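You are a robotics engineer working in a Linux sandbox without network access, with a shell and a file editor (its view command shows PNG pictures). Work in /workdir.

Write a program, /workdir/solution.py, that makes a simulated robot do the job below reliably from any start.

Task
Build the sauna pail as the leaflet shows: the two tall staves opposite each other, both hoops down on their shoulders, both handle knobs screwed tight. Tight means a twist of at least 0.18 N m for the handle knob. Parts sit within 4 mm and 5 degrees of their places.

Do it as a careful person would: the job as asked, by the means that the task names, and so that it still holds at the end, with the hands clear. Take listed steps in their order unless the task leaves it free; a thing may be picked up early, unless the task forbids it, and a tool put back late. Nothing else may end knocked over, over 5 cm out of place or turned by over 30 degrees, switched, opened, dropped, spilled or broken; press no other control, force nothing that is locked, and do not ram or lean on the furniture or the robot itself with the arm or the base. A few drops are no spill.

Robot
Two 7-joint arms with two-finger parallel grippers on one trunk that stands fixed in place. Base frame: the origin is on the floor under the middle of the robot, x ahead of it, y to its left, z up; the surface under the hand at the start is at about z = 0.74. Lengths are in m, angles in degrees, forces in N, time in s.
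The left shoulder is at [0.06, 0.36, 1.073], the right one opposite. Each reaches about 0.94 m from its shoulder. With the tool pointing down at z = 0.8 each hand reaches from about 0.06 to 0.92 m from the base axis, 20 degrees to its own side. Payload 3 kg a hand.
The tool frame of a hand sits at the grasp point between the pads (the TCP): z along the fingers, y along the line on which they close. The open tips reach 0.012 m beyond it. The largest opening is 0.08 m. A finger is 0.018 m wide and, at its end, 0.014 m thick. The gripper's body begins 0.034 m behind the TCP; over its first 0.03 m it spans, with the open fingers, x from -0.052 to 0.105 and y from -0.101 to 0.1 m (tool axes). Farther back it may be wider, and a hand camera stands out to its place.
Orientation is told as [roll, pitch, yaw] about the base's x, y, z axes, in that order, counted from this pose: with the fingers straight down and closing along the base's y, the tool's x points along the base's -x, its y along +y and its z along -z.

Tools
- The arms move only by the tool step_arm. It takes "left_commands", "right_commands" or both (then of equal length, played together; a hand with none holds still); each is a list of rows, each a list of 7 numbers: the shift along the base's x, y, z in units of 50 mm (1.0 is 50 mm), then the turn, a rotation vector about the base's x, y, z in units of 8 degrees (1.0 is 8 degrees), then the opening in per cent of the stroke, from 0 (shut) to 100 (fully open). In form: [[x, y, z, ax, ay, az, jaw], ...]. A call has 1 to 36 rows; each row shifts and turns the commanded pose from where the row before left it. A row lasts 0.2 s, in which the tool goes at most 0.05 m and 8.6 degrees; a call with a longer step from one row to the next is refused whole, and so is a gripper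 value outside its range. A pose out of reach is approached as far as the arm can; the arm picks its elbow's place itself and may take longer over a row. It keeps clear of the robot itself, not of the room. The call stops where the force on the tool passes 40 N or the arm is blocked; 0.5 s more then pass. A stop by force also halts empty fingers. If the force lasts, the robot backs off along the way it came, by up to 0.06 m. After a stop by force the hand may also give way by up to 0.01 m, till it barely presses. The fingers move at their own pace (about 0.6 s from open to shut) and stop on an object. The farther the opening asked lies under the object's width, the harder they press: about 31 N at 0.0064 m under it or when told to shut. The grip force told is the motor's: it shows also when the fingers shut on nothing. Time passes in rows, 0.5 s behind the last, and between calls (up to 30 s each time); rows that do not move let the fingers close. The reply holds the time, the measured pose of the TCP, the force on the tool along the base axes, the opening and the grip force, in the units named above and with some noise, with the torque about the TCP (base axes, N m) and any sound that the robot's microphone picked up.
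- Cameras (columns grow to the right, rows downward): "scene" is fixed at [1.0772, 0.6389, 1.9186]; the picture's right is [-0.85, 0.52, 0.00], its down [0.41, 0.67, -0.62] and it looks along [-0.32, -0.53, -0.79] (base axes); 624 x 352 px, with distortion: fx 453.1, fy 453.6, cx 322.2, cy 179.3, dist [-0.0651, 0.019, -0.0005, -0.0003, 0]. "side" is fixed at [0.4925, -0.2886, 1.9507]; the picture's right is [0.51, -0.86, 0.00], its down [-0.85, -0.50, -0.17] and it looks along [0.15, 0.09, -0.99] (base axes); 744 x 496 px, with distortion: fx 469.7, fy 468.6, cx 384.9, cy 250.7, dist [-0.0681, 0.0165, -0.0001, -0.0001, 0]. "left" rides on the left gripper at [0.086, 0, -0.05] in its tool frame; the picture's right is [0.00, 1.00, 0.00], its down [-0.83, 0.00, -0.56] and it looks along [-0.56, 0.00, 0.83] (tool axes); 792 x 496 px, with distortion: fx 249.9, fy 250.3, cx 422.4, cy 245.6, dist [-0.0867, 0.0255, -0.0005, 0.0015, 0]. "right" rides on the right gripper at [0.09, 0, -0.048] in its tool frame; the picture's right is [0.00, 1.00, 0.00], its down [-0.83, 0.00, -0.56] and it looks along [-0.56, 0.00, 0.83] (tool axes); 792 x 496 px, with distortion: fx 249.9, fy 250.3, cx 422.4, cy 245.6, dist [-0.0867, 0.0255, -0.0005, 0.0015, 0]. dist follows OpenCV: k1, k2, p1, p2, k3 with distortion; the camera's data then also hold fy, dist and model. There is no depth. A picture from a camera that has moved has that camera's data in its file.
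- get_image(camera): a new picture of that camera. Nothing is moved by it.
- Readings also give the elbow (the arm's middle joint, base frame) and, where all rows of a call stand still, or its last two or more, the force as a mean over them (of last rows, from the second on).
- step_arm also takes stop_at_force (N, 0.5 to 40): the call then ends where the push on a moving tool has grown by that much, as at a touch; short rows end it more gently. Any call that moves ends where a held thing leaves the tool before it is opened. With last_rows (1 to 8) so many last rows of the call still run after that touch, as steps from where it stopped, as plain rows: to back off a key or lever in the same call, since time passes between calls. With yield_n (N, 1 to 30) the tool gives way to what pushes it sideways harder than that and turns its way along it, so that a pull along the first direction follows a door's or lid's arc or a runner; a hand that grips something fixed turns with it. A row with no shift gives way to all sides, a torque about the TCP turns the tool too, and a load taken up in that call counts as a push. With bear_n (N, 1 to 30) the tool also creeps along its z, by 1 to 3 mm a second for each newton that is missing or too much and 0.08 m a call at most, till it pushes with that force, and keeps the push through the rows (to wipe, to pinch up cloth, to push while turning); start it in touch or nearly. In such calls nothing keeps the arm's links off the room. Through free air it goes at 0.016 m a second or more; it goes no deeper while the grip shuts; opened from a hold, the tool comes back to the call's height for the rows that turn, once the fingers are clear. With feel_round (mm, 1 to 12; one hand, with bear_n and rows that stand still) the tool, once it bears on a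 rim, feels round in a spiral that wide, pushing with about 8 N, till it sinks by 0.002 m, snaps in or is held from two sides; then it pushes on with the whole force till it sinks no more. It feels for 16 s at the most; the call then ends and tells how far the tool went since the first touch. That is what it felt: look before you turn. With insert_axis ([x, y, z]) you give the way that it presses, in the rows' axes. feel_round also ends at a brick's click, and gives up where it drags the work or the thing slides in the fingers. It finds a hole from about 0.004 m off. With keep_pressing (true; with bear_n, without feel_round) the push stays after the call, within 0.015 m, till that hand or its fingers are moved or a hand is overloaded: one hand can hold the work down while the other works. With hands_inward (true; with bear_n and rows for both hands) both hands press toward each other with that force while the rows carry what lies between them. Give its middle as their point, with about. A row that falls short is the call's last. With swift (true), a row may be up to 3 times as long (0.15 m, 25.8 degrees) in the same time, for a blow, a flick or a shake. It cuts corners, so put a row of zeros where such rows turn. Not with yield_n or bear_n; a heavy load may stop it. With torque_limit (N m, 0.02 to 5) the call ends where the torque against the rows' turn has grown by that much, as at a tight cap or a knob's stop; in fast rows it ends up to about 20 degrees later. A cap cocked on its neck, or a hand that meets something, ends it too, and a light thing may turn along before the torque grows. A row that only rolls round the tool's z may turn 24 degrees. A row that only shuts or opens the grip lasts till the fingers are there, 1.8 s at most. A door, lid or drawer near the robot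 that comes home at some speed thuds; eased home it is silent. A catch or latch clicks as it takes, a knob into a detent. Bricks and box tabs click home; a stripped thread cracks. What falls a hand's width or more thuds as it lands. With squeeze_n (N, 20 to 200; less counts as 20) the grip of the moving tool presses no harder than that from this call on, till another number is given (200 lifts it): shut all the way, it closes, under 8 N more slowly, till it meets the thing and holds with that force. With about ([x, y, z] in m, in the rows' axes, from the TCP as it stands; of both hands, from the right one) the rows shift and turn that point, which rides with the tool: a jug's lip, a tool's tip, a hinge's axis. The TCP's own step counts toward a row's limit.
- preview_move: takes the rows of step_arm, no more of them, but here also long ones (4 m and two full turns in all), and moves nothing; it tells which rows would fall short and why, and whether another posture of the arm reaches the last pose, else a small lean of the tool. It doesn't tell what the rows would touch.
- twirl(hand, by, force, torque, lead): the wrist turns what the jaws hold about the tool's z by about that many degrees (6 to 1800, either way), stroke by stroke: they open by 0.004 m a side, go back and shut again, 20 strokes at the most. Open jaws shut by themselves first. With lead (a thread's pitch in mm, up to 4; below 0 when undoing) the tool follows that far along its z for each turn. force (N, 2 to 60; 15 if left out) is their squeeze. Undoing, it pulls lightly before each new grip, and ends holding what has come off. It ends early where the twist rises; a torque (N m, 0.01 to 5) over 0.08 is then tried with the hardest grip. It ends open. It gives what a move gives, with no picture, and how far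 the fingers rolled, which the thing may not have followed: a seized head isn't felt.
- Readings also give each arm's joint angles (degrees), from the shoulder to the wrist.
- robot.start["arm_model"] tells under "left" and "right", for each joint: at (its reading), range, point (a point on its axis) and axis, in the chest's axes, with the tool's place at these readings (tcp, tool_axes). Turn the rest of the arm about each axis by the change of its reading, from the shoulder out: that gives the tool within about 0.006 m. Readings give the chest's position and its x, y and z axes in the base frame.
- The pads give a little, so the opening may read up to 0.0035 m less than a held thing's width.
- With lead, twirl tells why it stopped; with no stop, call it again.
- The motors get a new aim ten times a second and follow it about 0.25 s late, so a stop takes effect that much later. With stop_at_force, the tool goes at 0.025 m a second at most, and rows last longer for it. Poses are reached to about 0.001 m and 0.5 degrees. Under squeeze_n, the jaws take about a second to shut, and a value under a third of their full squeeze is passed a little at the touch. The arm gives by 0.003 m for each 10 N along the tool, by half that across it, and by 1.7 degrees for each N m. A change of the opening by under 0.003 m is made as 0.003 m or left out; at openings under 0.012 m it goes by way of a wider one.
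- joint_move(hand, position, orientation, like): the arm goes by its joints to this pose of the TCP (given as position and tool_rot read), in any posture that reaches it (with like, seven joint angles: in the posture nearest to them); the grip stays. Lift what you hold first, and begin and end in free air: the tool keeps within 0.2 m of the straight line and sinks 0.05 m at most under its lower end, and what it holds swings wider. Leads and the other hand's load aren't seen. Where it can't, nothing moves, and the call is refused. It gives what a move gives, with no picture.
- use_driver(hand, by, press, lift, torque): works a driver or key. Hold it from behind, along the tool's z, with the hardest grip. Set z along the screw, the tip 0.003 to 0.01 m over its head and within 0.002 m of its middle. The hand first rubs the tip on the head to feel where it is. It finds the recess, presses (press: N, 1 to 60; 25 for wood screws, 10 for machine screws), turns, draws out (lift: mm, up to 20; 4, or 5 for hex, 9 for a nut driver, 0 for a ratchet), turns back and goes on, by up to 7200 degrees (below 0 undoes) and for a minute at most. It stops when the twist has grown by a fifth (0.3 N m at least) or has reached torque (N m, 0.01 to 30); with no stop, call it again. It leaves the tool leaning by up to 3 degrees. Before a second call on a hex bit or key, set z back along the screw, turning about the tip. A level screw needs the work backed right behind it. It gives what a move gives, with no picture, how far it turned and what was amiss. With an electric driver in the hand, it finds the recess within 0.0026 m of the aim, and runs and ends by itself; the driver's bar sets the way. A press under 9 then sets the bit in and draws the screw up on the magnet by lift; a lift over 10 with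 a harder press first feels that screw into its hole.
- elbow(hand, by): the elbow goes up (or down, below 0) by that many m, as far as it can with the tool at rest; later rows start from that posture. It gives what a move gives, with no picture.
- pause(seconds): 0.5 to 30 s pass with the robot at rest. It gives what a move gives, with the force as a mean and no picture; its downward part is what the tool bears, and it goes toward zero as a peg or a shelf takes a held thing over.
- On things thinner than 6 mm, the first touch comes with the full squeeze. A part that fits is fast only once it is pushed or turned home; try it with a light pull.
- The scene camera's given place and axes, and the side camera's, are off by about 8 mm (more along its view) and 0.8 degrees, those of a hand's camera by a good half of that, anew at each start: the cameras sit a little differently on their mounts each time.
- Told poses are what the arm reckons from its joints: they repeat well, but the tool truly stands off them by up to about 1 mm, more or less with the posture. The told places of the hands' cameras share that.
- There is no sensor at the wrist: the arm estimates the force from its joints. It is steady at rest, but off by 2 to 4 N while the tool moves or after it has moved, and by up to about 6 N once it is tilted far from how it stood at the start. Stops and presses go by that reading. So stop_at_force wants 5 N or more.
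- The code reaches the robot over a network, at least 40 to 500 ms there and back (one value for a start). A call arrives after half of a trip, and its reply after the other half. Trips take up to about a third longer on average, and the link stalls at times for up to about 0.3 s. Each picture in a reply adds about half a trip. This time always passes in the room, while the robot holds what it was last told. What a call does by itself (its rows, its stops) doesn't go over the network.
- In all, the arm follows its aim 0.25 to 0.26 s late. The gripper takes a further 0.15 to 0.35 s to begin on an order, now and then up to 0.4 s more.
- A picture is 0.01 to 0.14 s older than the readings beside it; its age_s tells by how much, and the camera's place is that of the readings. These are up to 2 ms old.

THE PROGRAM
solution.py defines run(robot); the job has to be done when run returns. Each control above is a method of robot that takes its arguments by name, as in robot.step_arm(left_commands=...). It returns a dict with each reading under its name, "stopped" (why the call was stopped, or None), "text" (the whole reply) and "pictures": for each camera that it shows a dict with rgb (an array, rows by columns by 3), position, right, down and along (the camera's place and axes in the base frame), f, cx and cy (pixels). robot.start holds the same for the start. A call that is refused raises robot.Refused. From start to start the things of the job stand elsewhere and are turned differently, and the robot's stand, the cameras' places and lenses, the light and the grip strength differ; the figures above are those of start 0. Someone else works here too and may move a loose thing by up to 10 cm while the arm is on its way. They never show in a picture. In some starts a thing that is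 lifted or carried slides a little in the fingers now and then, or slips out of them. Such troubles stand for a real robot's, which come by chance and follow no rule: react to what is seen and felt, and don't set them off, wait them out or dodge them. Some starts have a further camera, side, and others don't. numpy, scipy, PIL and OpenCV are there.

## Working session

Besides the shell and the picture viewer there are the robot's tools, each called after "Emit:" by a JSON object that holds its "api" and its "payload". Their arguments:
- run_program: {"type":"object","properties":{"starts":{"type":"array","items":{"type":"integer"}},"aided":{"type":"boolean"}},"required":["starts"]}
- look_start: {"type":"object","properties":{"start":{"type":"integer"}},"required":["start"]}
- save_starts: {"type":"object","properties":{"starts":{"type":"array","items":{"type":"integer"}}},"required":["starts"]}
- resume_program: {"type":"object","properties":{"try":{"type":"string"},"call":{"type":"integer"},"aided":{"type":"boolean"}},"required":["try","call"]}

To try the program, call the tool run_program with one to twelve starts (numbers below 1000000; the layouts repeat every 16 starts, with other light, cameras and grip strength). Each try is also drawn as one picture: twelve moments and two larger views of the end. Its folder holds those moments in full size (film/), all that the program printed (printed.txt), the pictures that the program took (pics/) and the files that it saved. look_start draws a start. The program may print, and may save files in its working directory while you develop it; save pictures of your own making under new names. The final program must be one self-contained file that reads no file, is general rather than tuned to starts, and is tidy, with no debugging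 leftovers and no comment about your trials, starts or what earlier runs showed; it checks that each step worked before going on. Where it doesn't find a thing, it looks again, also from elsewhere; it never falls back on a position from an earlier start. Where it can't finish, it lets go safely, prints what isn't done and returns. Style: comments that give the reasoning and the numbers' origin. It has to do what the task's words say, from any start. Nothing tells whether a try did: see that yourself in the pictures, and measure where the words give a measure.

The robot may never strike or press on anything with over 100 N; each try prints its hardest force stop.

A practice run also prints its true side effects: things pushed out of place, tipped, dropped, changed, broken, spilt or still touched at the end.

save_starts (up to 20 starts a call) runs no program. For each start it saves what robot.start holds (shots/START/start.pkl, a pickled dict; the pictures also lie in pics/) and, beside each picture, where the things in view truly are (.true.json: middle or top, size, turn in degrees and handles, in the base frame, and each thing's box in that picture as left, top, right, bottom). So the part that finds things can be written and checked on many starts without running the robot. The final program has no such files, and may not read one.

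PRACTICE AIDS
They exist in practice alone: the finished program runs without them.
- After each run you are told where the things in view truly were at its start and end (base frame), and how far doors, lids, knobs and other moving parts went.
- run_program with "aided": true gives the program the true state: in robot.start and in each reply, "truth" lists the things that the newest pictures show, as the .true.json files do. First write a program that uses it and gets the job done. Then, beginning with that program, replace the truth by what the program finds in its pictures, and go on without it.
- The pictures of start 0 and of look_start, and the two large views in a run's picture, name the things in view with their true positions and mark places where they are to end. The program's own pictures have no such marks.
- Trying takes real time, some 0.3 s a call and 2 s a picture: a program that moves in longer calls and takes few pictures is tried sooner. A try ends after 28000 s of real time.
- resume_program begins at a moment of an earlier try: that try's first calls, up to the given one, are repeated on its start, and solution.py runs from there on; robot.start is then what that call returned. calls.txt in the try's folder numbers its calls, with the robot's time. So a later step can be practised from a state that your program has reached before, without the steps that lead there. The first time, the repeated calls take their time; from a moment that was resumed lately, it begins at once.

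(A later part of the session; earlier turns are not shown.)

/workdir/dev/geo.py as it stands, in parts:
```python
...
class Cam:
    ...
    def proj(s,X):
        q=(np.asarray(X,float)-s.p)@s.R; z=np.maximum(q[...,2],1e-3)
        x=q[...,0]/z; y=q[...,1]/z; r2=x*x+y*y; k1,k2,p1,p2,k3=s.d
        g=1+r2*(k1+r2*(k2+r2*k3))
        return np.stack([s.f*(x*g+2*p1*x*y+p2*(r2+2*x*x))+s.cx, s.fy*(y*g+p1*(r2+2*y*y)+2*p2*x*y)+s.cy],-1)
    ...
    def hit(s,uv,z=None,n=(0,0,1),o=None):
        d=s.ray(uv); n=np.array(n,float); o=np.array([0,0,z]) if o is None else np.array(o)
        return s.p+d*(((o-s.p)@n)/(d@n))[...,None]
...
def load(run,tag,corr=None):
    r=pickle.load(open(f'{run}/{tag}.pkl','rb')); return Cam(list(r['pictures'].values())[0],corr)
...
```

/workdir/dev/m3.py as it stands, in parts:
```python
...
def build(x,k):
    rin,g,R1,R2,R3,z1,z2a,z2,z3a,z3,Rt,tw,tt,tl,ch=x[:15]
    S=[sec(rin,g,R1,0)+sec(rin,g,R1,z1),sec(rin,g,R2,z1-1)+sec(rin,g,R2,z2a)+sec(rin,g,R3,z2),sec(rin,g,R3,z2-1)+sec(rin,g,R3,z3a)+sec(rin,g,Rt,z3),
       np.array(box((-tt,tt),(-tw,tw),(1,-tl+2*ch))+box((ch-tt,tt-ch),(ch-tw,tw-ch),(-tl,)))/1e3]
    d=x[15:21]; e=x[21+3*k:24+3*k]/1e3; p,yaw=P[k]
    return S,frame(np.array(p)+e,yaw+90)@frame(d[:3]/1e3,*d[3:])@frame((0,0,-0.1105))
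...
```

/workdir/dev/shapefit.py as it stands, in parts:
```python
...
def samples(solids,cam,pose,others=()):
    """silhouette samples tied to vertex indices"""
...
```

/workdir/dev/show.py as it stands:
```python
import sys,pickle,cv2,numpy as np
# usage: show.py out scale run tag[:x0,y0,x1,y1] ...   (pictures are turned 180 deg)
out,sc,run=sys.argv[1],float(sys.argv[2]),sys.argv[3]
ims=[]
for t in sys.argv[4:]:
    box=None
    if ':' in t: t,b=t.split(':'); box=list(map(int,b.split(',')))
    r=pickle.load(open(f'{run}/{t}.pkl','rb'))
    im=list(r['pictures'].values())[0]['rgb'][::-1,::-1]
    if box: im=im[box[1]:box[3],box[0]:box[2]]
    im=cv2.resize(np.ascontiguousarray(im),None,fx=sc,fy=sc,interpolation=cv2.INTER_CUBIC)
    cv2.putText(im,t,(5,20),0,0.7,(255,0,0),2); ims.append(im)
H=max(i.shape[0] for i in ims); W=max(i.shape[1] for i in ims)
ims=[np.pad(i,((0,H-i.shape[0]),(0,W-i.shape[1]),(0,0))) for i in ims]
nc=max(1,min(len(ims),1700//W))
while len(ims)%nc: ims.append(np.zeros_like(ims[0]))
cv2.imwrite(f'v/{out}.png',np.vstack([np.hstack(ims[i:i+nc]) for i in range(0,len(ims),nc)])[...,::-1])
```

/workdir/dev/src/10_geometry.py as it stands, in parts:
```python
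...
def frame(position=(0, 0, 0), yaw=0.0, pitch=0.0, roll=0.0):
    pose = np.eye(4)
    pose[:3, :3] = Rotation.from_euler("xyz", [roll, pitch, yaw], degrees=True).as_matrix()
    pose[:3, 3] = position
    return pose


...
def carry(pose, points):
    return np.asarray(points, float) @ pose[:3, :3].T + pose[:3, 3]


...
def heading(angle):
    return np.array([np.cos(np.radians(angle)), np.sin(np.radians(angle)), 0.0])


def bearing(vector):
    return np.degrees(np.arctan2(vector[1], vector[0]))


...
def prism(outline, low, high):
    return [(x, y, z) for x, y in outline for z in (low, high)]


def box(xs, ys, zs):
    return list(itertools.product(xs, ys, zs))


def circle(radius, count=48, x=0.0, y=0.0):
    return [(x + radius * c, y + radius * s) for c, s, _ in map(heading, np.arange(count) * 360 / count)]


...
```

View /workdir/v/a.png

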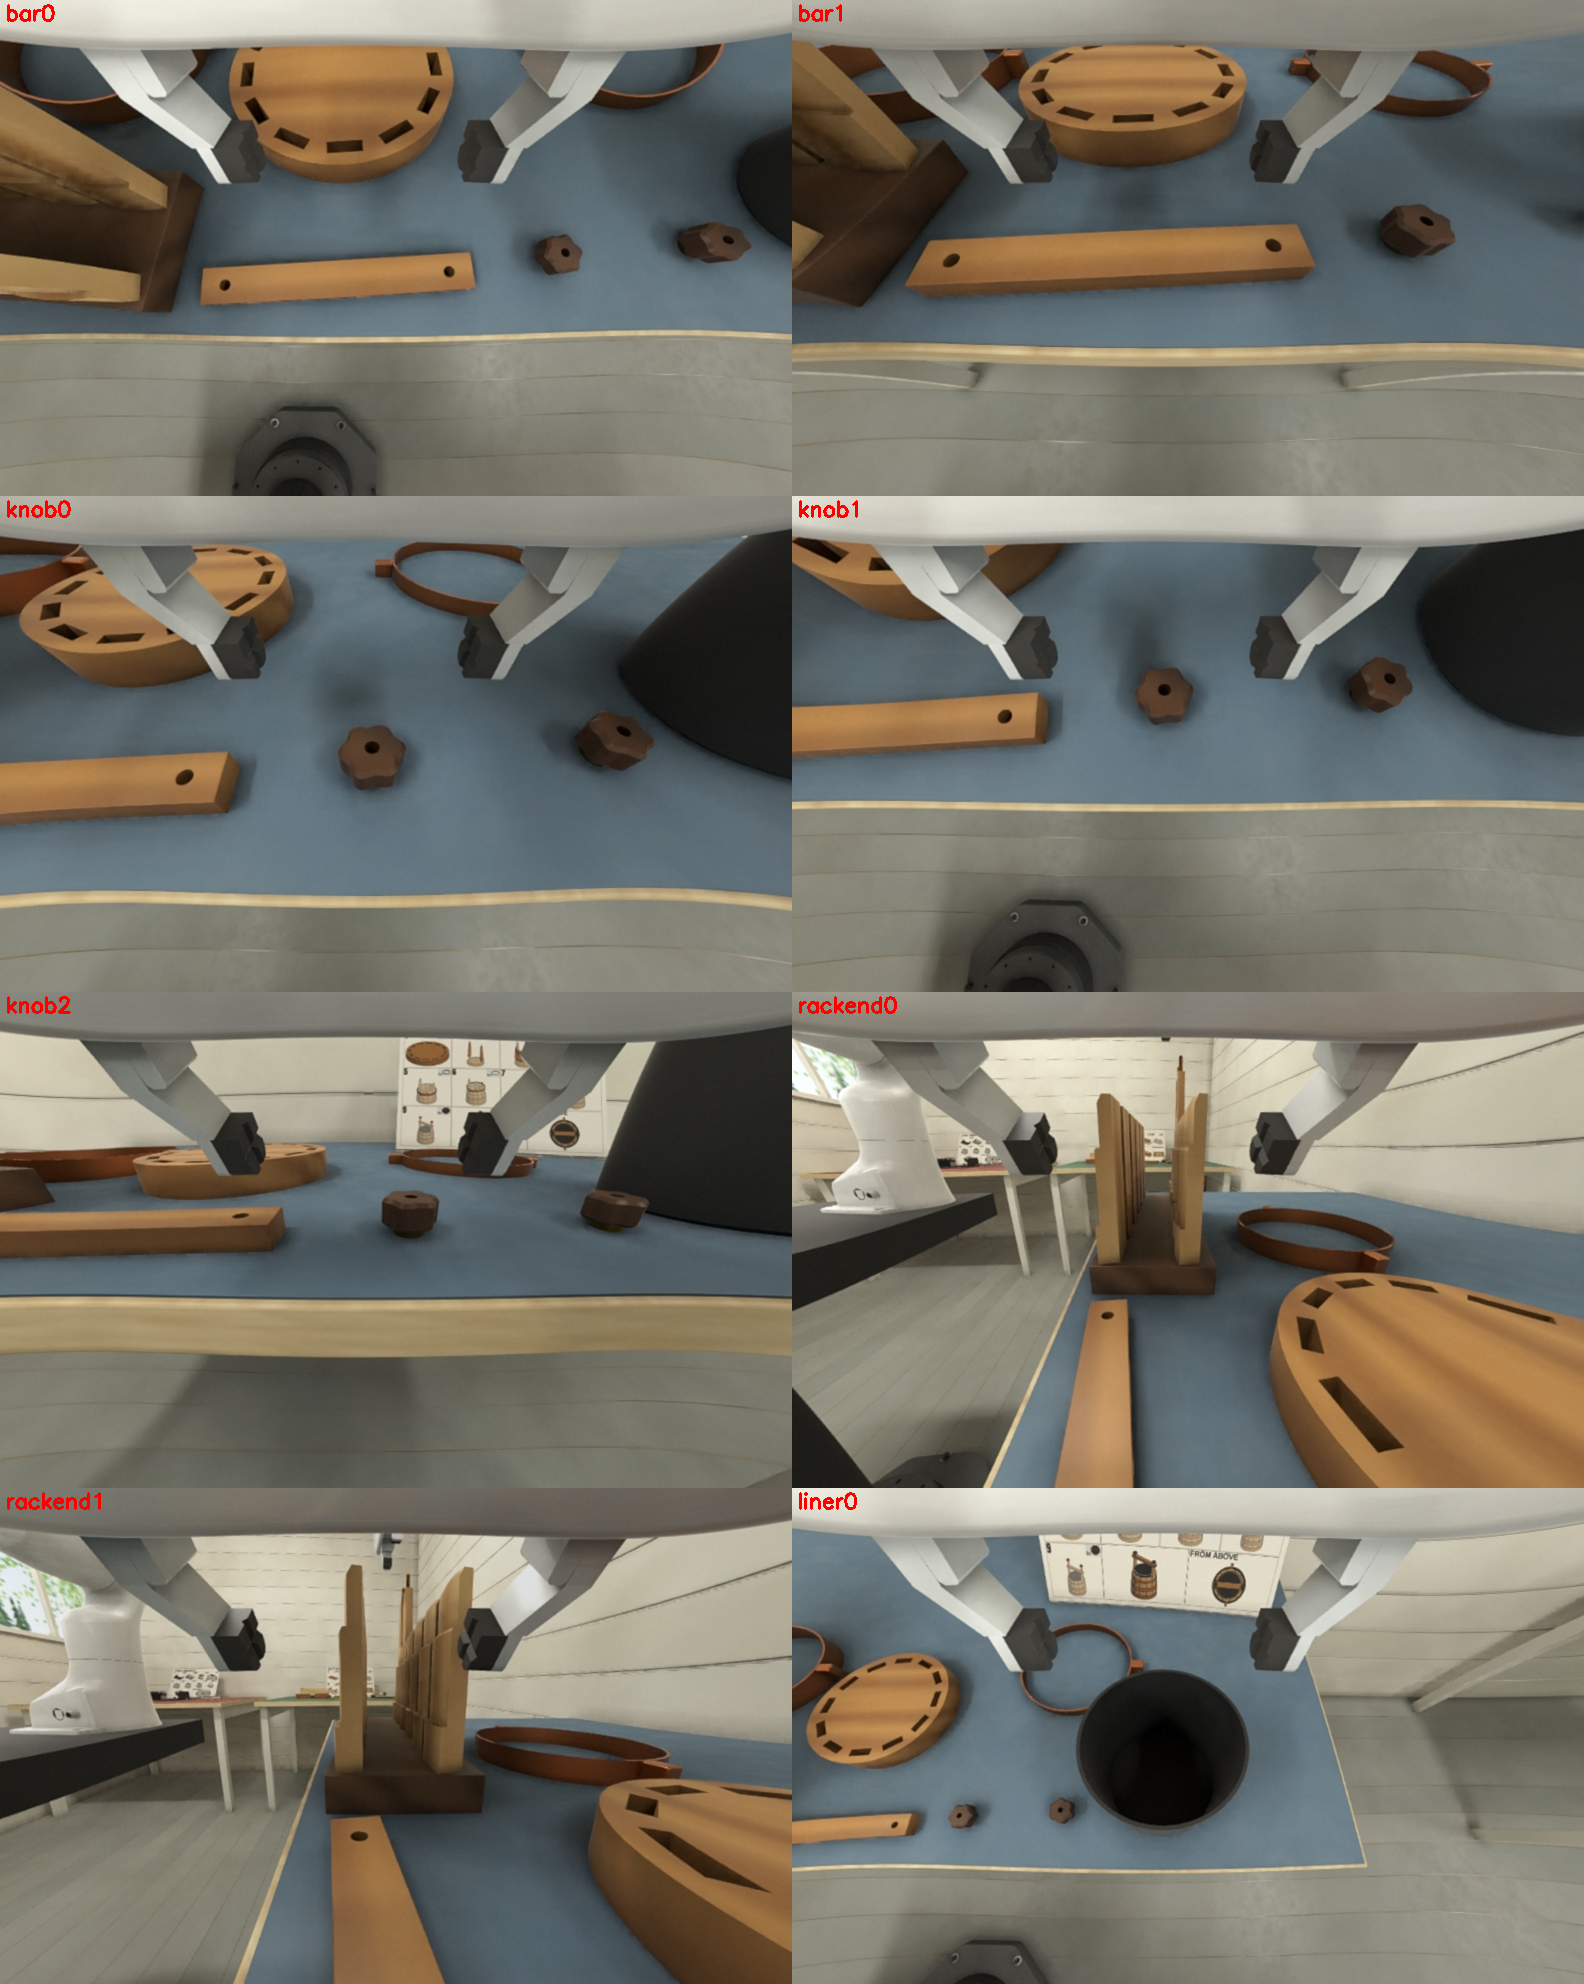

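View /workdir/v/b.png

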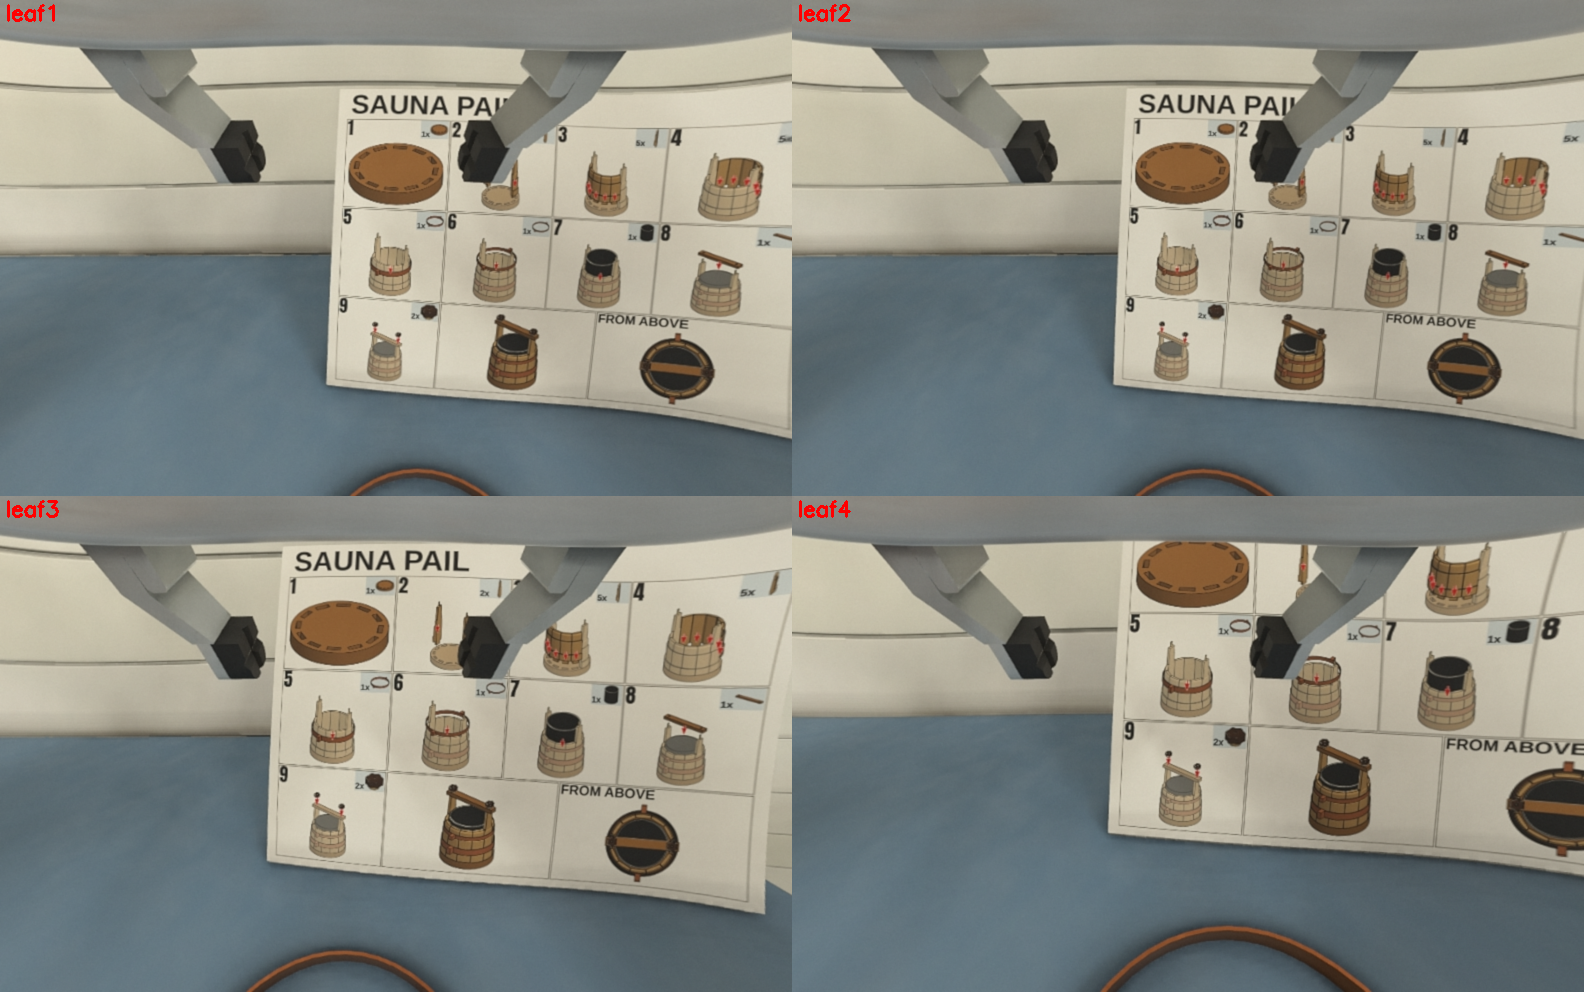

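```bash
cd /workdir && cat > dev/shapefit2.py <<'EOF'
exec(open('dev/shapefit.py').read())
def fit2(build,x,sig,views,ranges=(6,5,4,3,2,2,1.5),thr=8,draw=None,crop=None,ncol=4):
    """build(x,k)->(solids,holes,pose); holes: (cx,cy,z,r)"""
    x=np.array(x,float); x0=x.copy(); sig=np.array(sig)
    A=np.arange(24)*np.pi/12; C=np.c_[np.cos(A),np.sin(A),0*A]; Tn=np.c_[-np.sin(A),np.cos(A),0*A]
    def pts(x,k,idx):
        S,H,pose=build(x,k); i,j,t=idx; V=np.vstack(S); X=V[i]*(1-t)+V[j]*t
        return carry(pose,np.vstack([X]+[np.array(h[:3])+h[3]*C for h in H]))
    for rng in ranges:
        obs=[]
        for k,c in enumerate(views):
            S,H,pose=build(x,k); i,j,t,T,N=samples(S,c,pose); X=pts(x,k,(i,j,t))
            T=np.vstack([T]+[Tn]*len(H)); N=np.vstack([N]+[-C]*len(H))
            F=cv2.GaussianBlur(c.rgb[...,2].astype(np.float32)-c.rgb[...,0],(0,0),0.7)
            e,n,g=findedges(c,F,X,T@pose[:3,:3].T,N@pose[:3,:3].T,rng); ok=g>thr
            obs.append(((i,j,t),ok,e[ok],n[ok]))
        def res(x):
            r=[((c.proj(pts(x,k,idx)[ok])-e)*n).sum(1) for k,(c,(idx,ok,e,n)) in enumerate(zip(views,obs))]
            return np.r_[np.concatenate(r),(x-x0)/sig*0.5]
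        s=least_squares(res,x,loss='cauchy',f_scale=max(0.4,rng/5),x_scale=sig,max_nfev=15); x=s.x
    print('med',np.median(abs(s.fun)).round(3),len(s.fun))
    if draw:
        ims=[]
        for k,(c,(idx,ok,e,n)) in enumerate(zip(views,obs)):
            u=c.proj(pts(x,k,idx))
            lo=np.clip(u.min(0)-12,0,[700,450]).astype(int); hi=np.clip(u.max(0)+12,lo+20,[791,495]).astype(int)
            sc=min(crop[0]/(hi-lo)[0],crop[1]/(hi-lo)[1]); im=cv2.resize(c.rgb[lo[1]:hi[1],lo[0]:hi[0]],None,fx=sc,fy=sc,interpolation=cv2.INTER_CUBIC)
            for p in (u-lo+.5)*sc-.5: cv2.circle(im,(int(round(p[0])),int(round(p[1]))),1,(0,255,0),-1)
            im=im[::-1,::-1][:crop[1],:crop[0]]; ims.append(np.pad(im,((0,crop[1]-im.shape[0]),(0,crop[0]-im.shape[1]),(0,0))))
        while len(ims)%ncol: ims.append(ims[0]*0)
        cv2.imwrite(draw,np.vstack([np.hstack(ims[i:i+ncol]) for i in range(0,len(ims),ncol)])[...,::-1])
    return x
EOF
cat > dev/m4.py <<'EOF'
exec(open('dev/shapefit2.py').read())
cL=np.load('dev/corrL0.npy'); cR=np.load('dev/corrR0.npy'); run='runs/003_start0'
V=lambda *t:[load(run,k,cR) for k in t]
c=V('bar0')[0]; f=lambda u,v,z: c.hit(np.array([791.-u,495.-v]),z)
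h1,h2=f(225,285,0.754),f(449,271,0.754); k1,k2=f(565,252,0.762),f(727,240,0.762); print(h1,h2,k1,k2)
def bar(x,k):
    L,W,H,hx,hr,px,py,yaw=x
    return [np.array(box((-L/2,L/2),(-W/2,W/2),(0,H)))/1e3],[(s*hx/1e3,0,H/1e3,hr/1e3) for s in (-1,1)],frame((px/1e3,py/1e3,0.74),yaw)
m=(h1+h2)/2*1e3
x=fit2(bar,[190,26,14,80,3.8,m[0],m[1],bearing(h1-h2)],[5,3,3,3,1,5,5,3],V('bar0','bar1','knob0','knob1','knob2','rackend0','rackend1','bot1'),draw='v/a.png',crop=(420,260)); print('bar',np.round(x,2))
def knob(x,k):
    R,z0,z1,Rc,ch,hr,lw,px,py,yaw=x; S=[]
    for a in (0,60,120):
        p=[]
        for z,d in ((z0,ch),(z0+ch,0),(z1-ch,0),(z1,ch)):
            for s in (0,180):
                cc=heading(a+s)*(R-lw)
                p+=[cc+heading(a+s+b)*(lw-d)+[0,0,z] for b in (-75,-45,-15,15,45,75)]
        S.append(np.array(p)/1e3)
    S.append(np.array(prism(circle(Rc,16),0,z0+0.5))/1e3)
    return S,[(0,0,z1/1e3,hr/1e3)],frame((px/1e3,py/1e3,0.74),yaw)
for yaw in (0,30):
  x=fit2(knob,[15,6,22,10,1.5,3.1,6,k1[0]*1e3,k1[1]*1e3,yaw],[2,2,2,2,1,1,2,4,4,20],V('bar0','bar1','knob0','knob1','knob2','liner0'),draw=f'v/b{yaw}.png',crop=(280,280),ncol=6); print('knob',np.round(x,2))
EOF
python dev/m4.py && python -c "
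import cv2,numpy as np
a=[cv2.imread(f'/workdir/v/{n}.png') for n in ('a','b0','b30')]
cv2.imwrite('/workdir/v/c.png',np.vstack(a))"
```

```text
[ 0.5599677  -0.09914859  0.754     ] [ 0.56961251 -0.25880365  0.754     ] [ 0.58122204 -0.34327538  0.762     ] [ 0.58997746 -0.46842173  0.762     ]
med 0.324 1365Traceback (most recent call last):
  File "/workdir/dev/m4.py", line 10, in <module>
    x=fit2(bar,[190,26,14,80,3.8,m[0],m[1],bearing(h1-h2)],[5,3,3,3,1,5,5,3],V('bar0','bar1','knob0','knob1','knob2','rackend0','rackend1','bot1'),draw='v/a.png',crop=(420,260)); print('bar',np.round(x,2))
  File "<string>", line 28, in fit2
cv2.error: OpenCV(4.12.0) :-1: error: (-5:Bad argument) in function 'circle'
> Overload resolution failed:
>  - Can't parse 'center'. Sequence item with index 1 has a wrong type
>  - Can't parse 'center'. Sequence item with index 1 has a wrong type
```

View /workdir/v/c.png

```text
The path /workdir/v/c.png does not exist. Please provide a valid path.
```

```bash
cd /workdir && sed -i 's/u=c.proj(pts(x,k,idx))$/u=np.clip(c.proj(pts(x,k,idx)),-100,900)/' dev/shapefit2.py && python dev/m4.py && python -c "
import cv2,numpy as np
a=[cv2.imread(f'/workdir/v/{n}.png') for n in ('a','b0','b30')]
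cv2.imwrite('/workdir/v/c.png',np.vstack(a))"
```

```text
[ 0.5599677  -0.09914859  0.754     ] [ 0.56961251 -0.25880365  0.754     ] [ 0.58122204 -0.34327538  0.762     ] [ 0.58997746 -0.46842173  0.762     ]
med 0.324 1365
bar [ 193.47   25.21   15.32   79.37    3.76  564.8  -178.62   93.39]
med 0.56 1141
knob [  14.83    4.99   21.41    7.23    2.69    3.04   14.92  581.09 -343.67
   15.91]
med 0.319 570
knob [  15.1     5.88   21.29    7.52    1.87    3.03    6.36  581.13 -343.85
   36.57]
```

View /workdir/v/c.png

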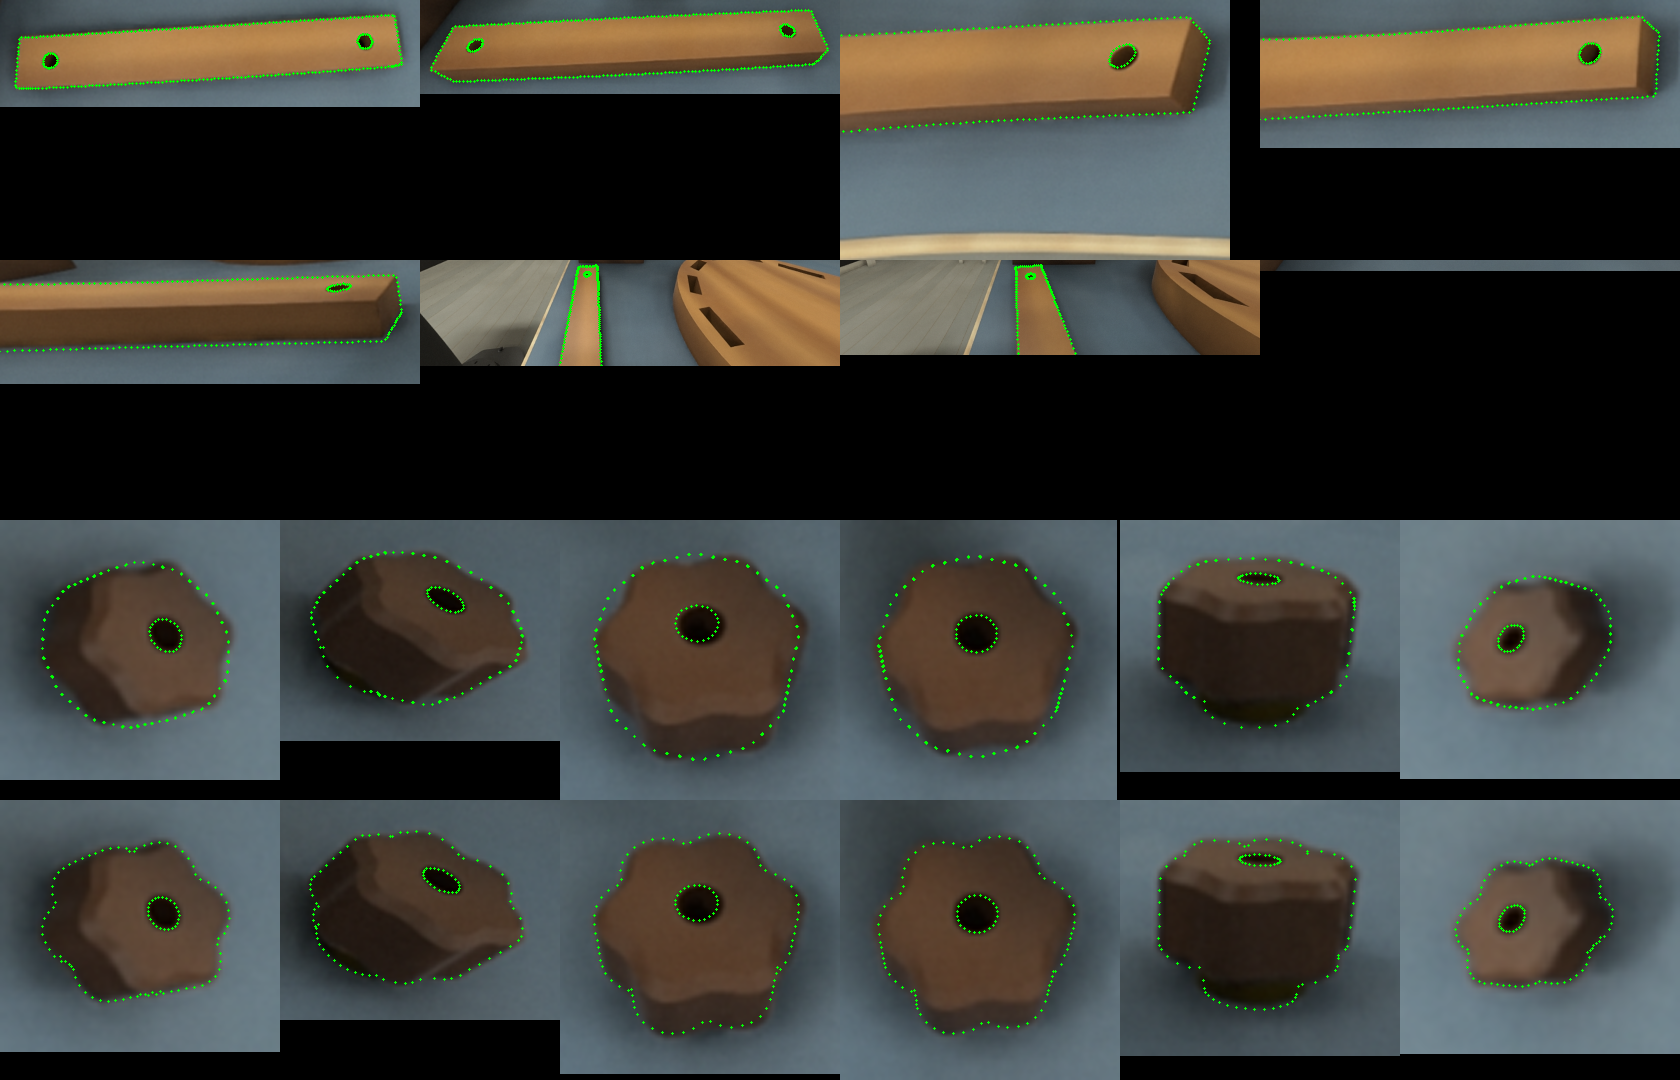

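```bash
cd /workdir && cat > dev/m5.py <<'EOF'
exec(open('dev/shapefit2.py').read())
cL=np.load('dev/corrL0.npy'); cR=np.load('dev/corrR0.npy'); run='runs/003_start0'
V=lambda *t:[load(run,k,cR) for k in t]
def hoop(x,k):
    Ro,Ri,H,Re,w,px,py,yaw=x; S=[]; n=24
    for i in range(n):
        S.append(np.array(prism([heading(a)[:2]*r for a in (i*360/n,(i+1)*360/n) for r in (Ro/np.cos(np.pi/n/1.7),Ri/np.cos(np.pi/n/1.7))],0,H))/1e3)
    S+=[np.array(box((s*(Ro-1),s*Re),(-w/2,w/2),(0,H)))/1e3 for s in (-1,1)]
    return S,[],frame((px/1e3,py/1e3,0.74),yaw)
import json
T={t['name']:t for t in json.load(open('shots/0/pics/000_scene.true.json'))['things']}
for n in ('narrow hoop','wide hoop','pail liner'): print(T[n])
x=fit2(hoop,[89,86.5,14,107,14,819,-458,T['narrow hoop']['yaw']],[1,1,1,1,1,3,3,3],V('nh0','nh1','liner0')+[load('runs/005_start0','n0',cR)],ranges=(4,3,2,1.5),draw='v/a.png',crop=(420,400)); print('narrow',np.round(x,2))
x=fit2(hoop,[93,90.5,24,111,14,805,55,-88],[1,1,1,1,1,3,3,3],[load(run,k,cL) for k in ('wh0','wh1')]+[load('runs/005_start0','w0',cL)]+V('rackend0'),ranges=(4,3,2,1.5),draw='v/b.png',crop=(420,400)); print('wide',np.round(x,2))
def rack(x,k):
    L,W,H,px,py,yaw=x
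    return [np.array(box((-L/2,L/2),(-W/2,W/2),(0,H)))/1e3],[],frame((px/1e3,py/1e3,0.74),yaw)
x=fit2(rack,[335,100,27,602.5,102,84.6],[9,5,3,3,3,1],V('rackend0','rackend1')+[load(run,'rack%d'%k,cL) for k in range(6)],ranges=(9,6,4,3,2,1.5),thr=5,draw='v/d.png',crop=(420,300)); print('rack',np.round(x,2))
EOF
python dev/m5.py && python -c "
import cv2,numpy as np
a=[cv2.imread(f'/workdir/v/{n}.png') for n in ('a','b','d')]
cv2.imwrite('/workdir/v/c.png',np.vstack(a))"
```

```text
{'name': 'narrow hoop', 'centre': [0.819, -0.458, 0.747], 'size': [0.214, 0.178, 0.014], 'yaw': -91.0, 'tilt': 0, 'foot_top_z': [0.74, 0.754], 'box': [193, 119, 245, 161]}
{'name': 'wide hoop', 'centre': [0.805, 0.055, 0.752], 'size': [0.222, 0.186, 0.024], 'yaw': -88.0, 'tilt': 0, 'foot_top_z': [0.74, 0.764], 'box': [262, 219, 327, 282]}
{'name': 'pail liner', 'centre': [0.632, -0.595, 0.809], 'size': [0.142, 0.142, 0.139], 'yaw': -89.0, 'tilt': 0, 'foot_top_z': [0.74, 0.879], 'box': [226, 57, 269, 112]}
med 0.534 2008
narrow [  89.63   88.25   15.09  106.42   11.65  819.27 -456.82  -91.3 ]
med 0.577 2446
wide [ 93.12  91.64  25.18 108.87  13.05 806.13  54.45 -87.52]
med 0.433 1631
rack [314.97 102.65  27.74 608.42 103.16  84.44]
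```

View /workdir/v/c.png

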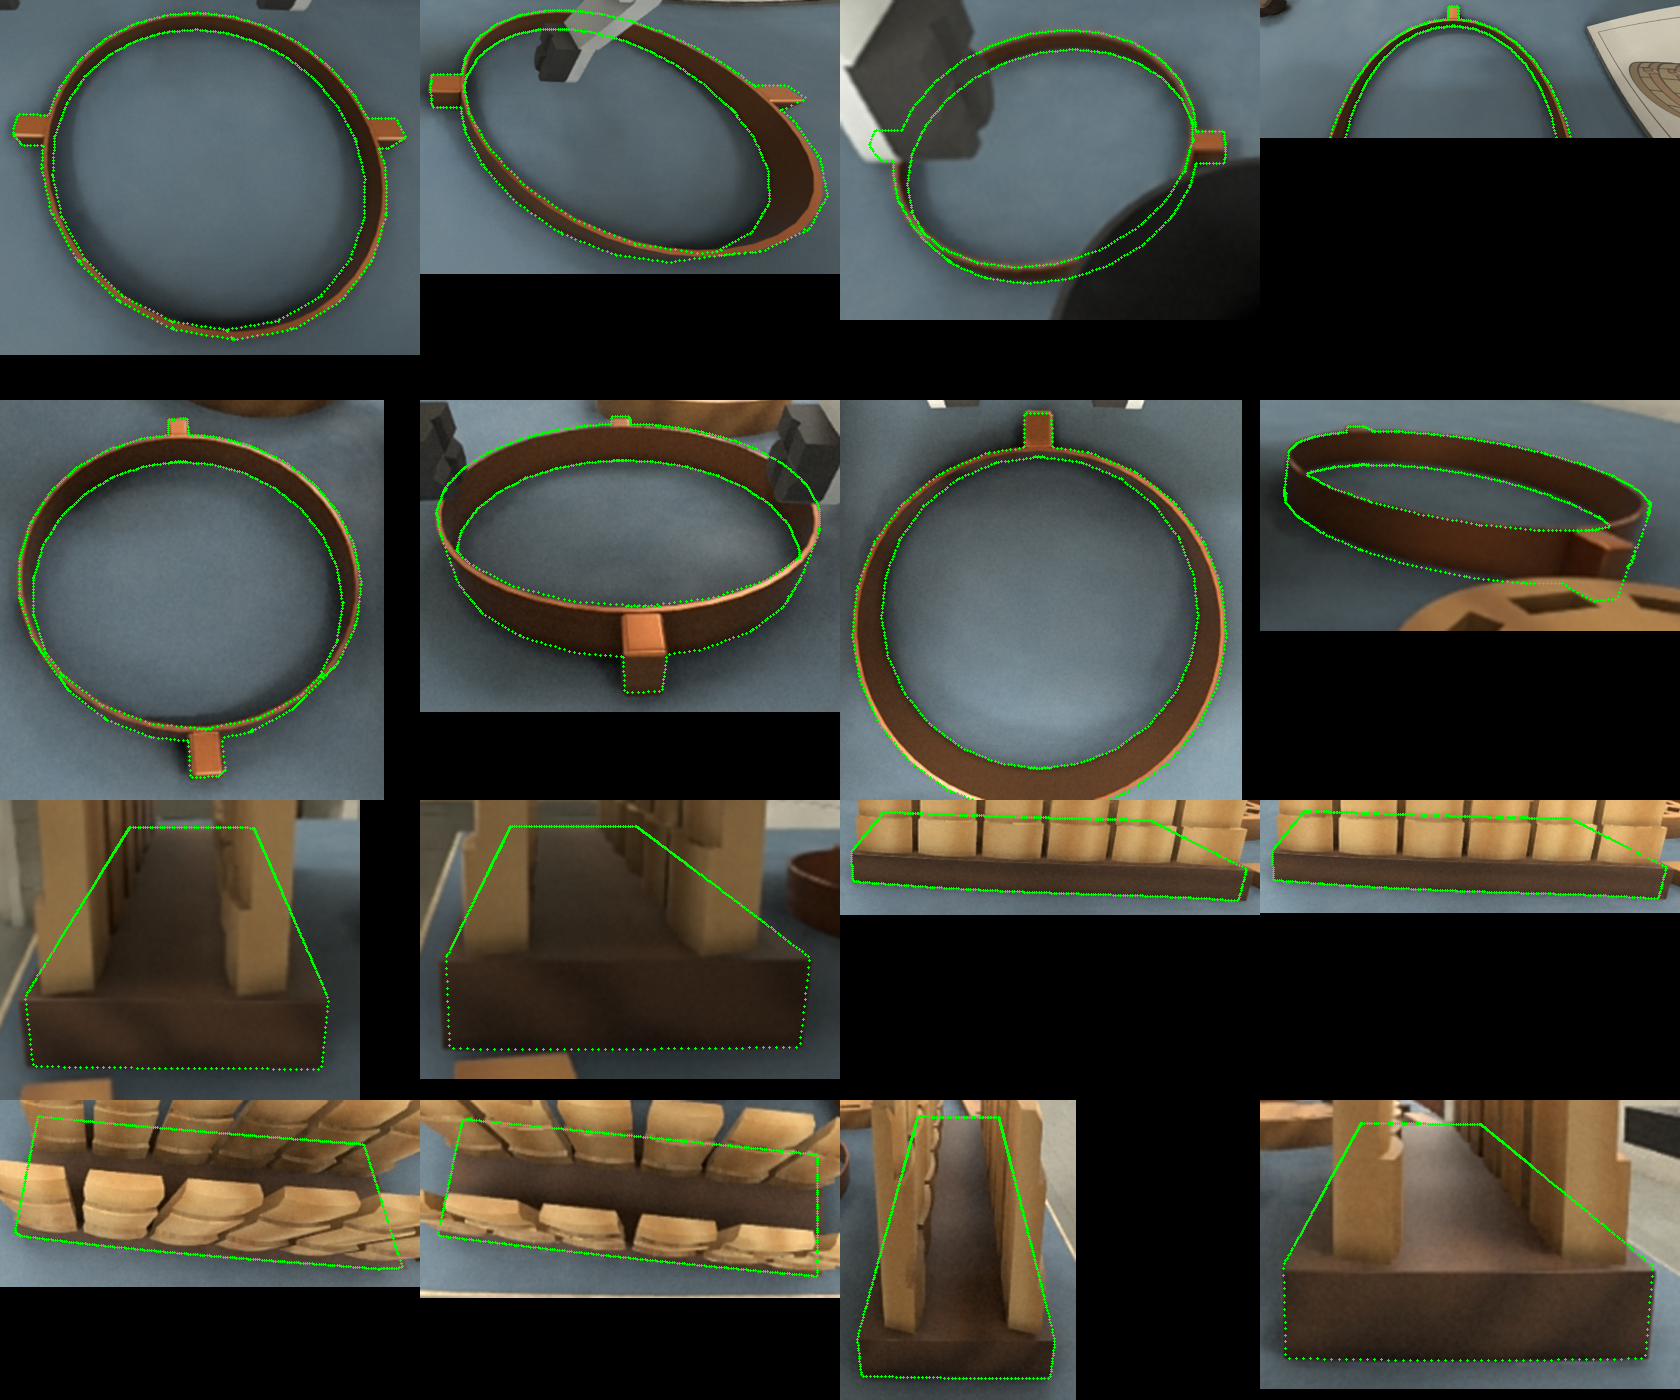

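```bash
cd /workdir && python dev/show.py a 1.0 runs/003_start0 rack0 rack1 rack2 rack3 rack4 rack5
```

```text
(no output)
```

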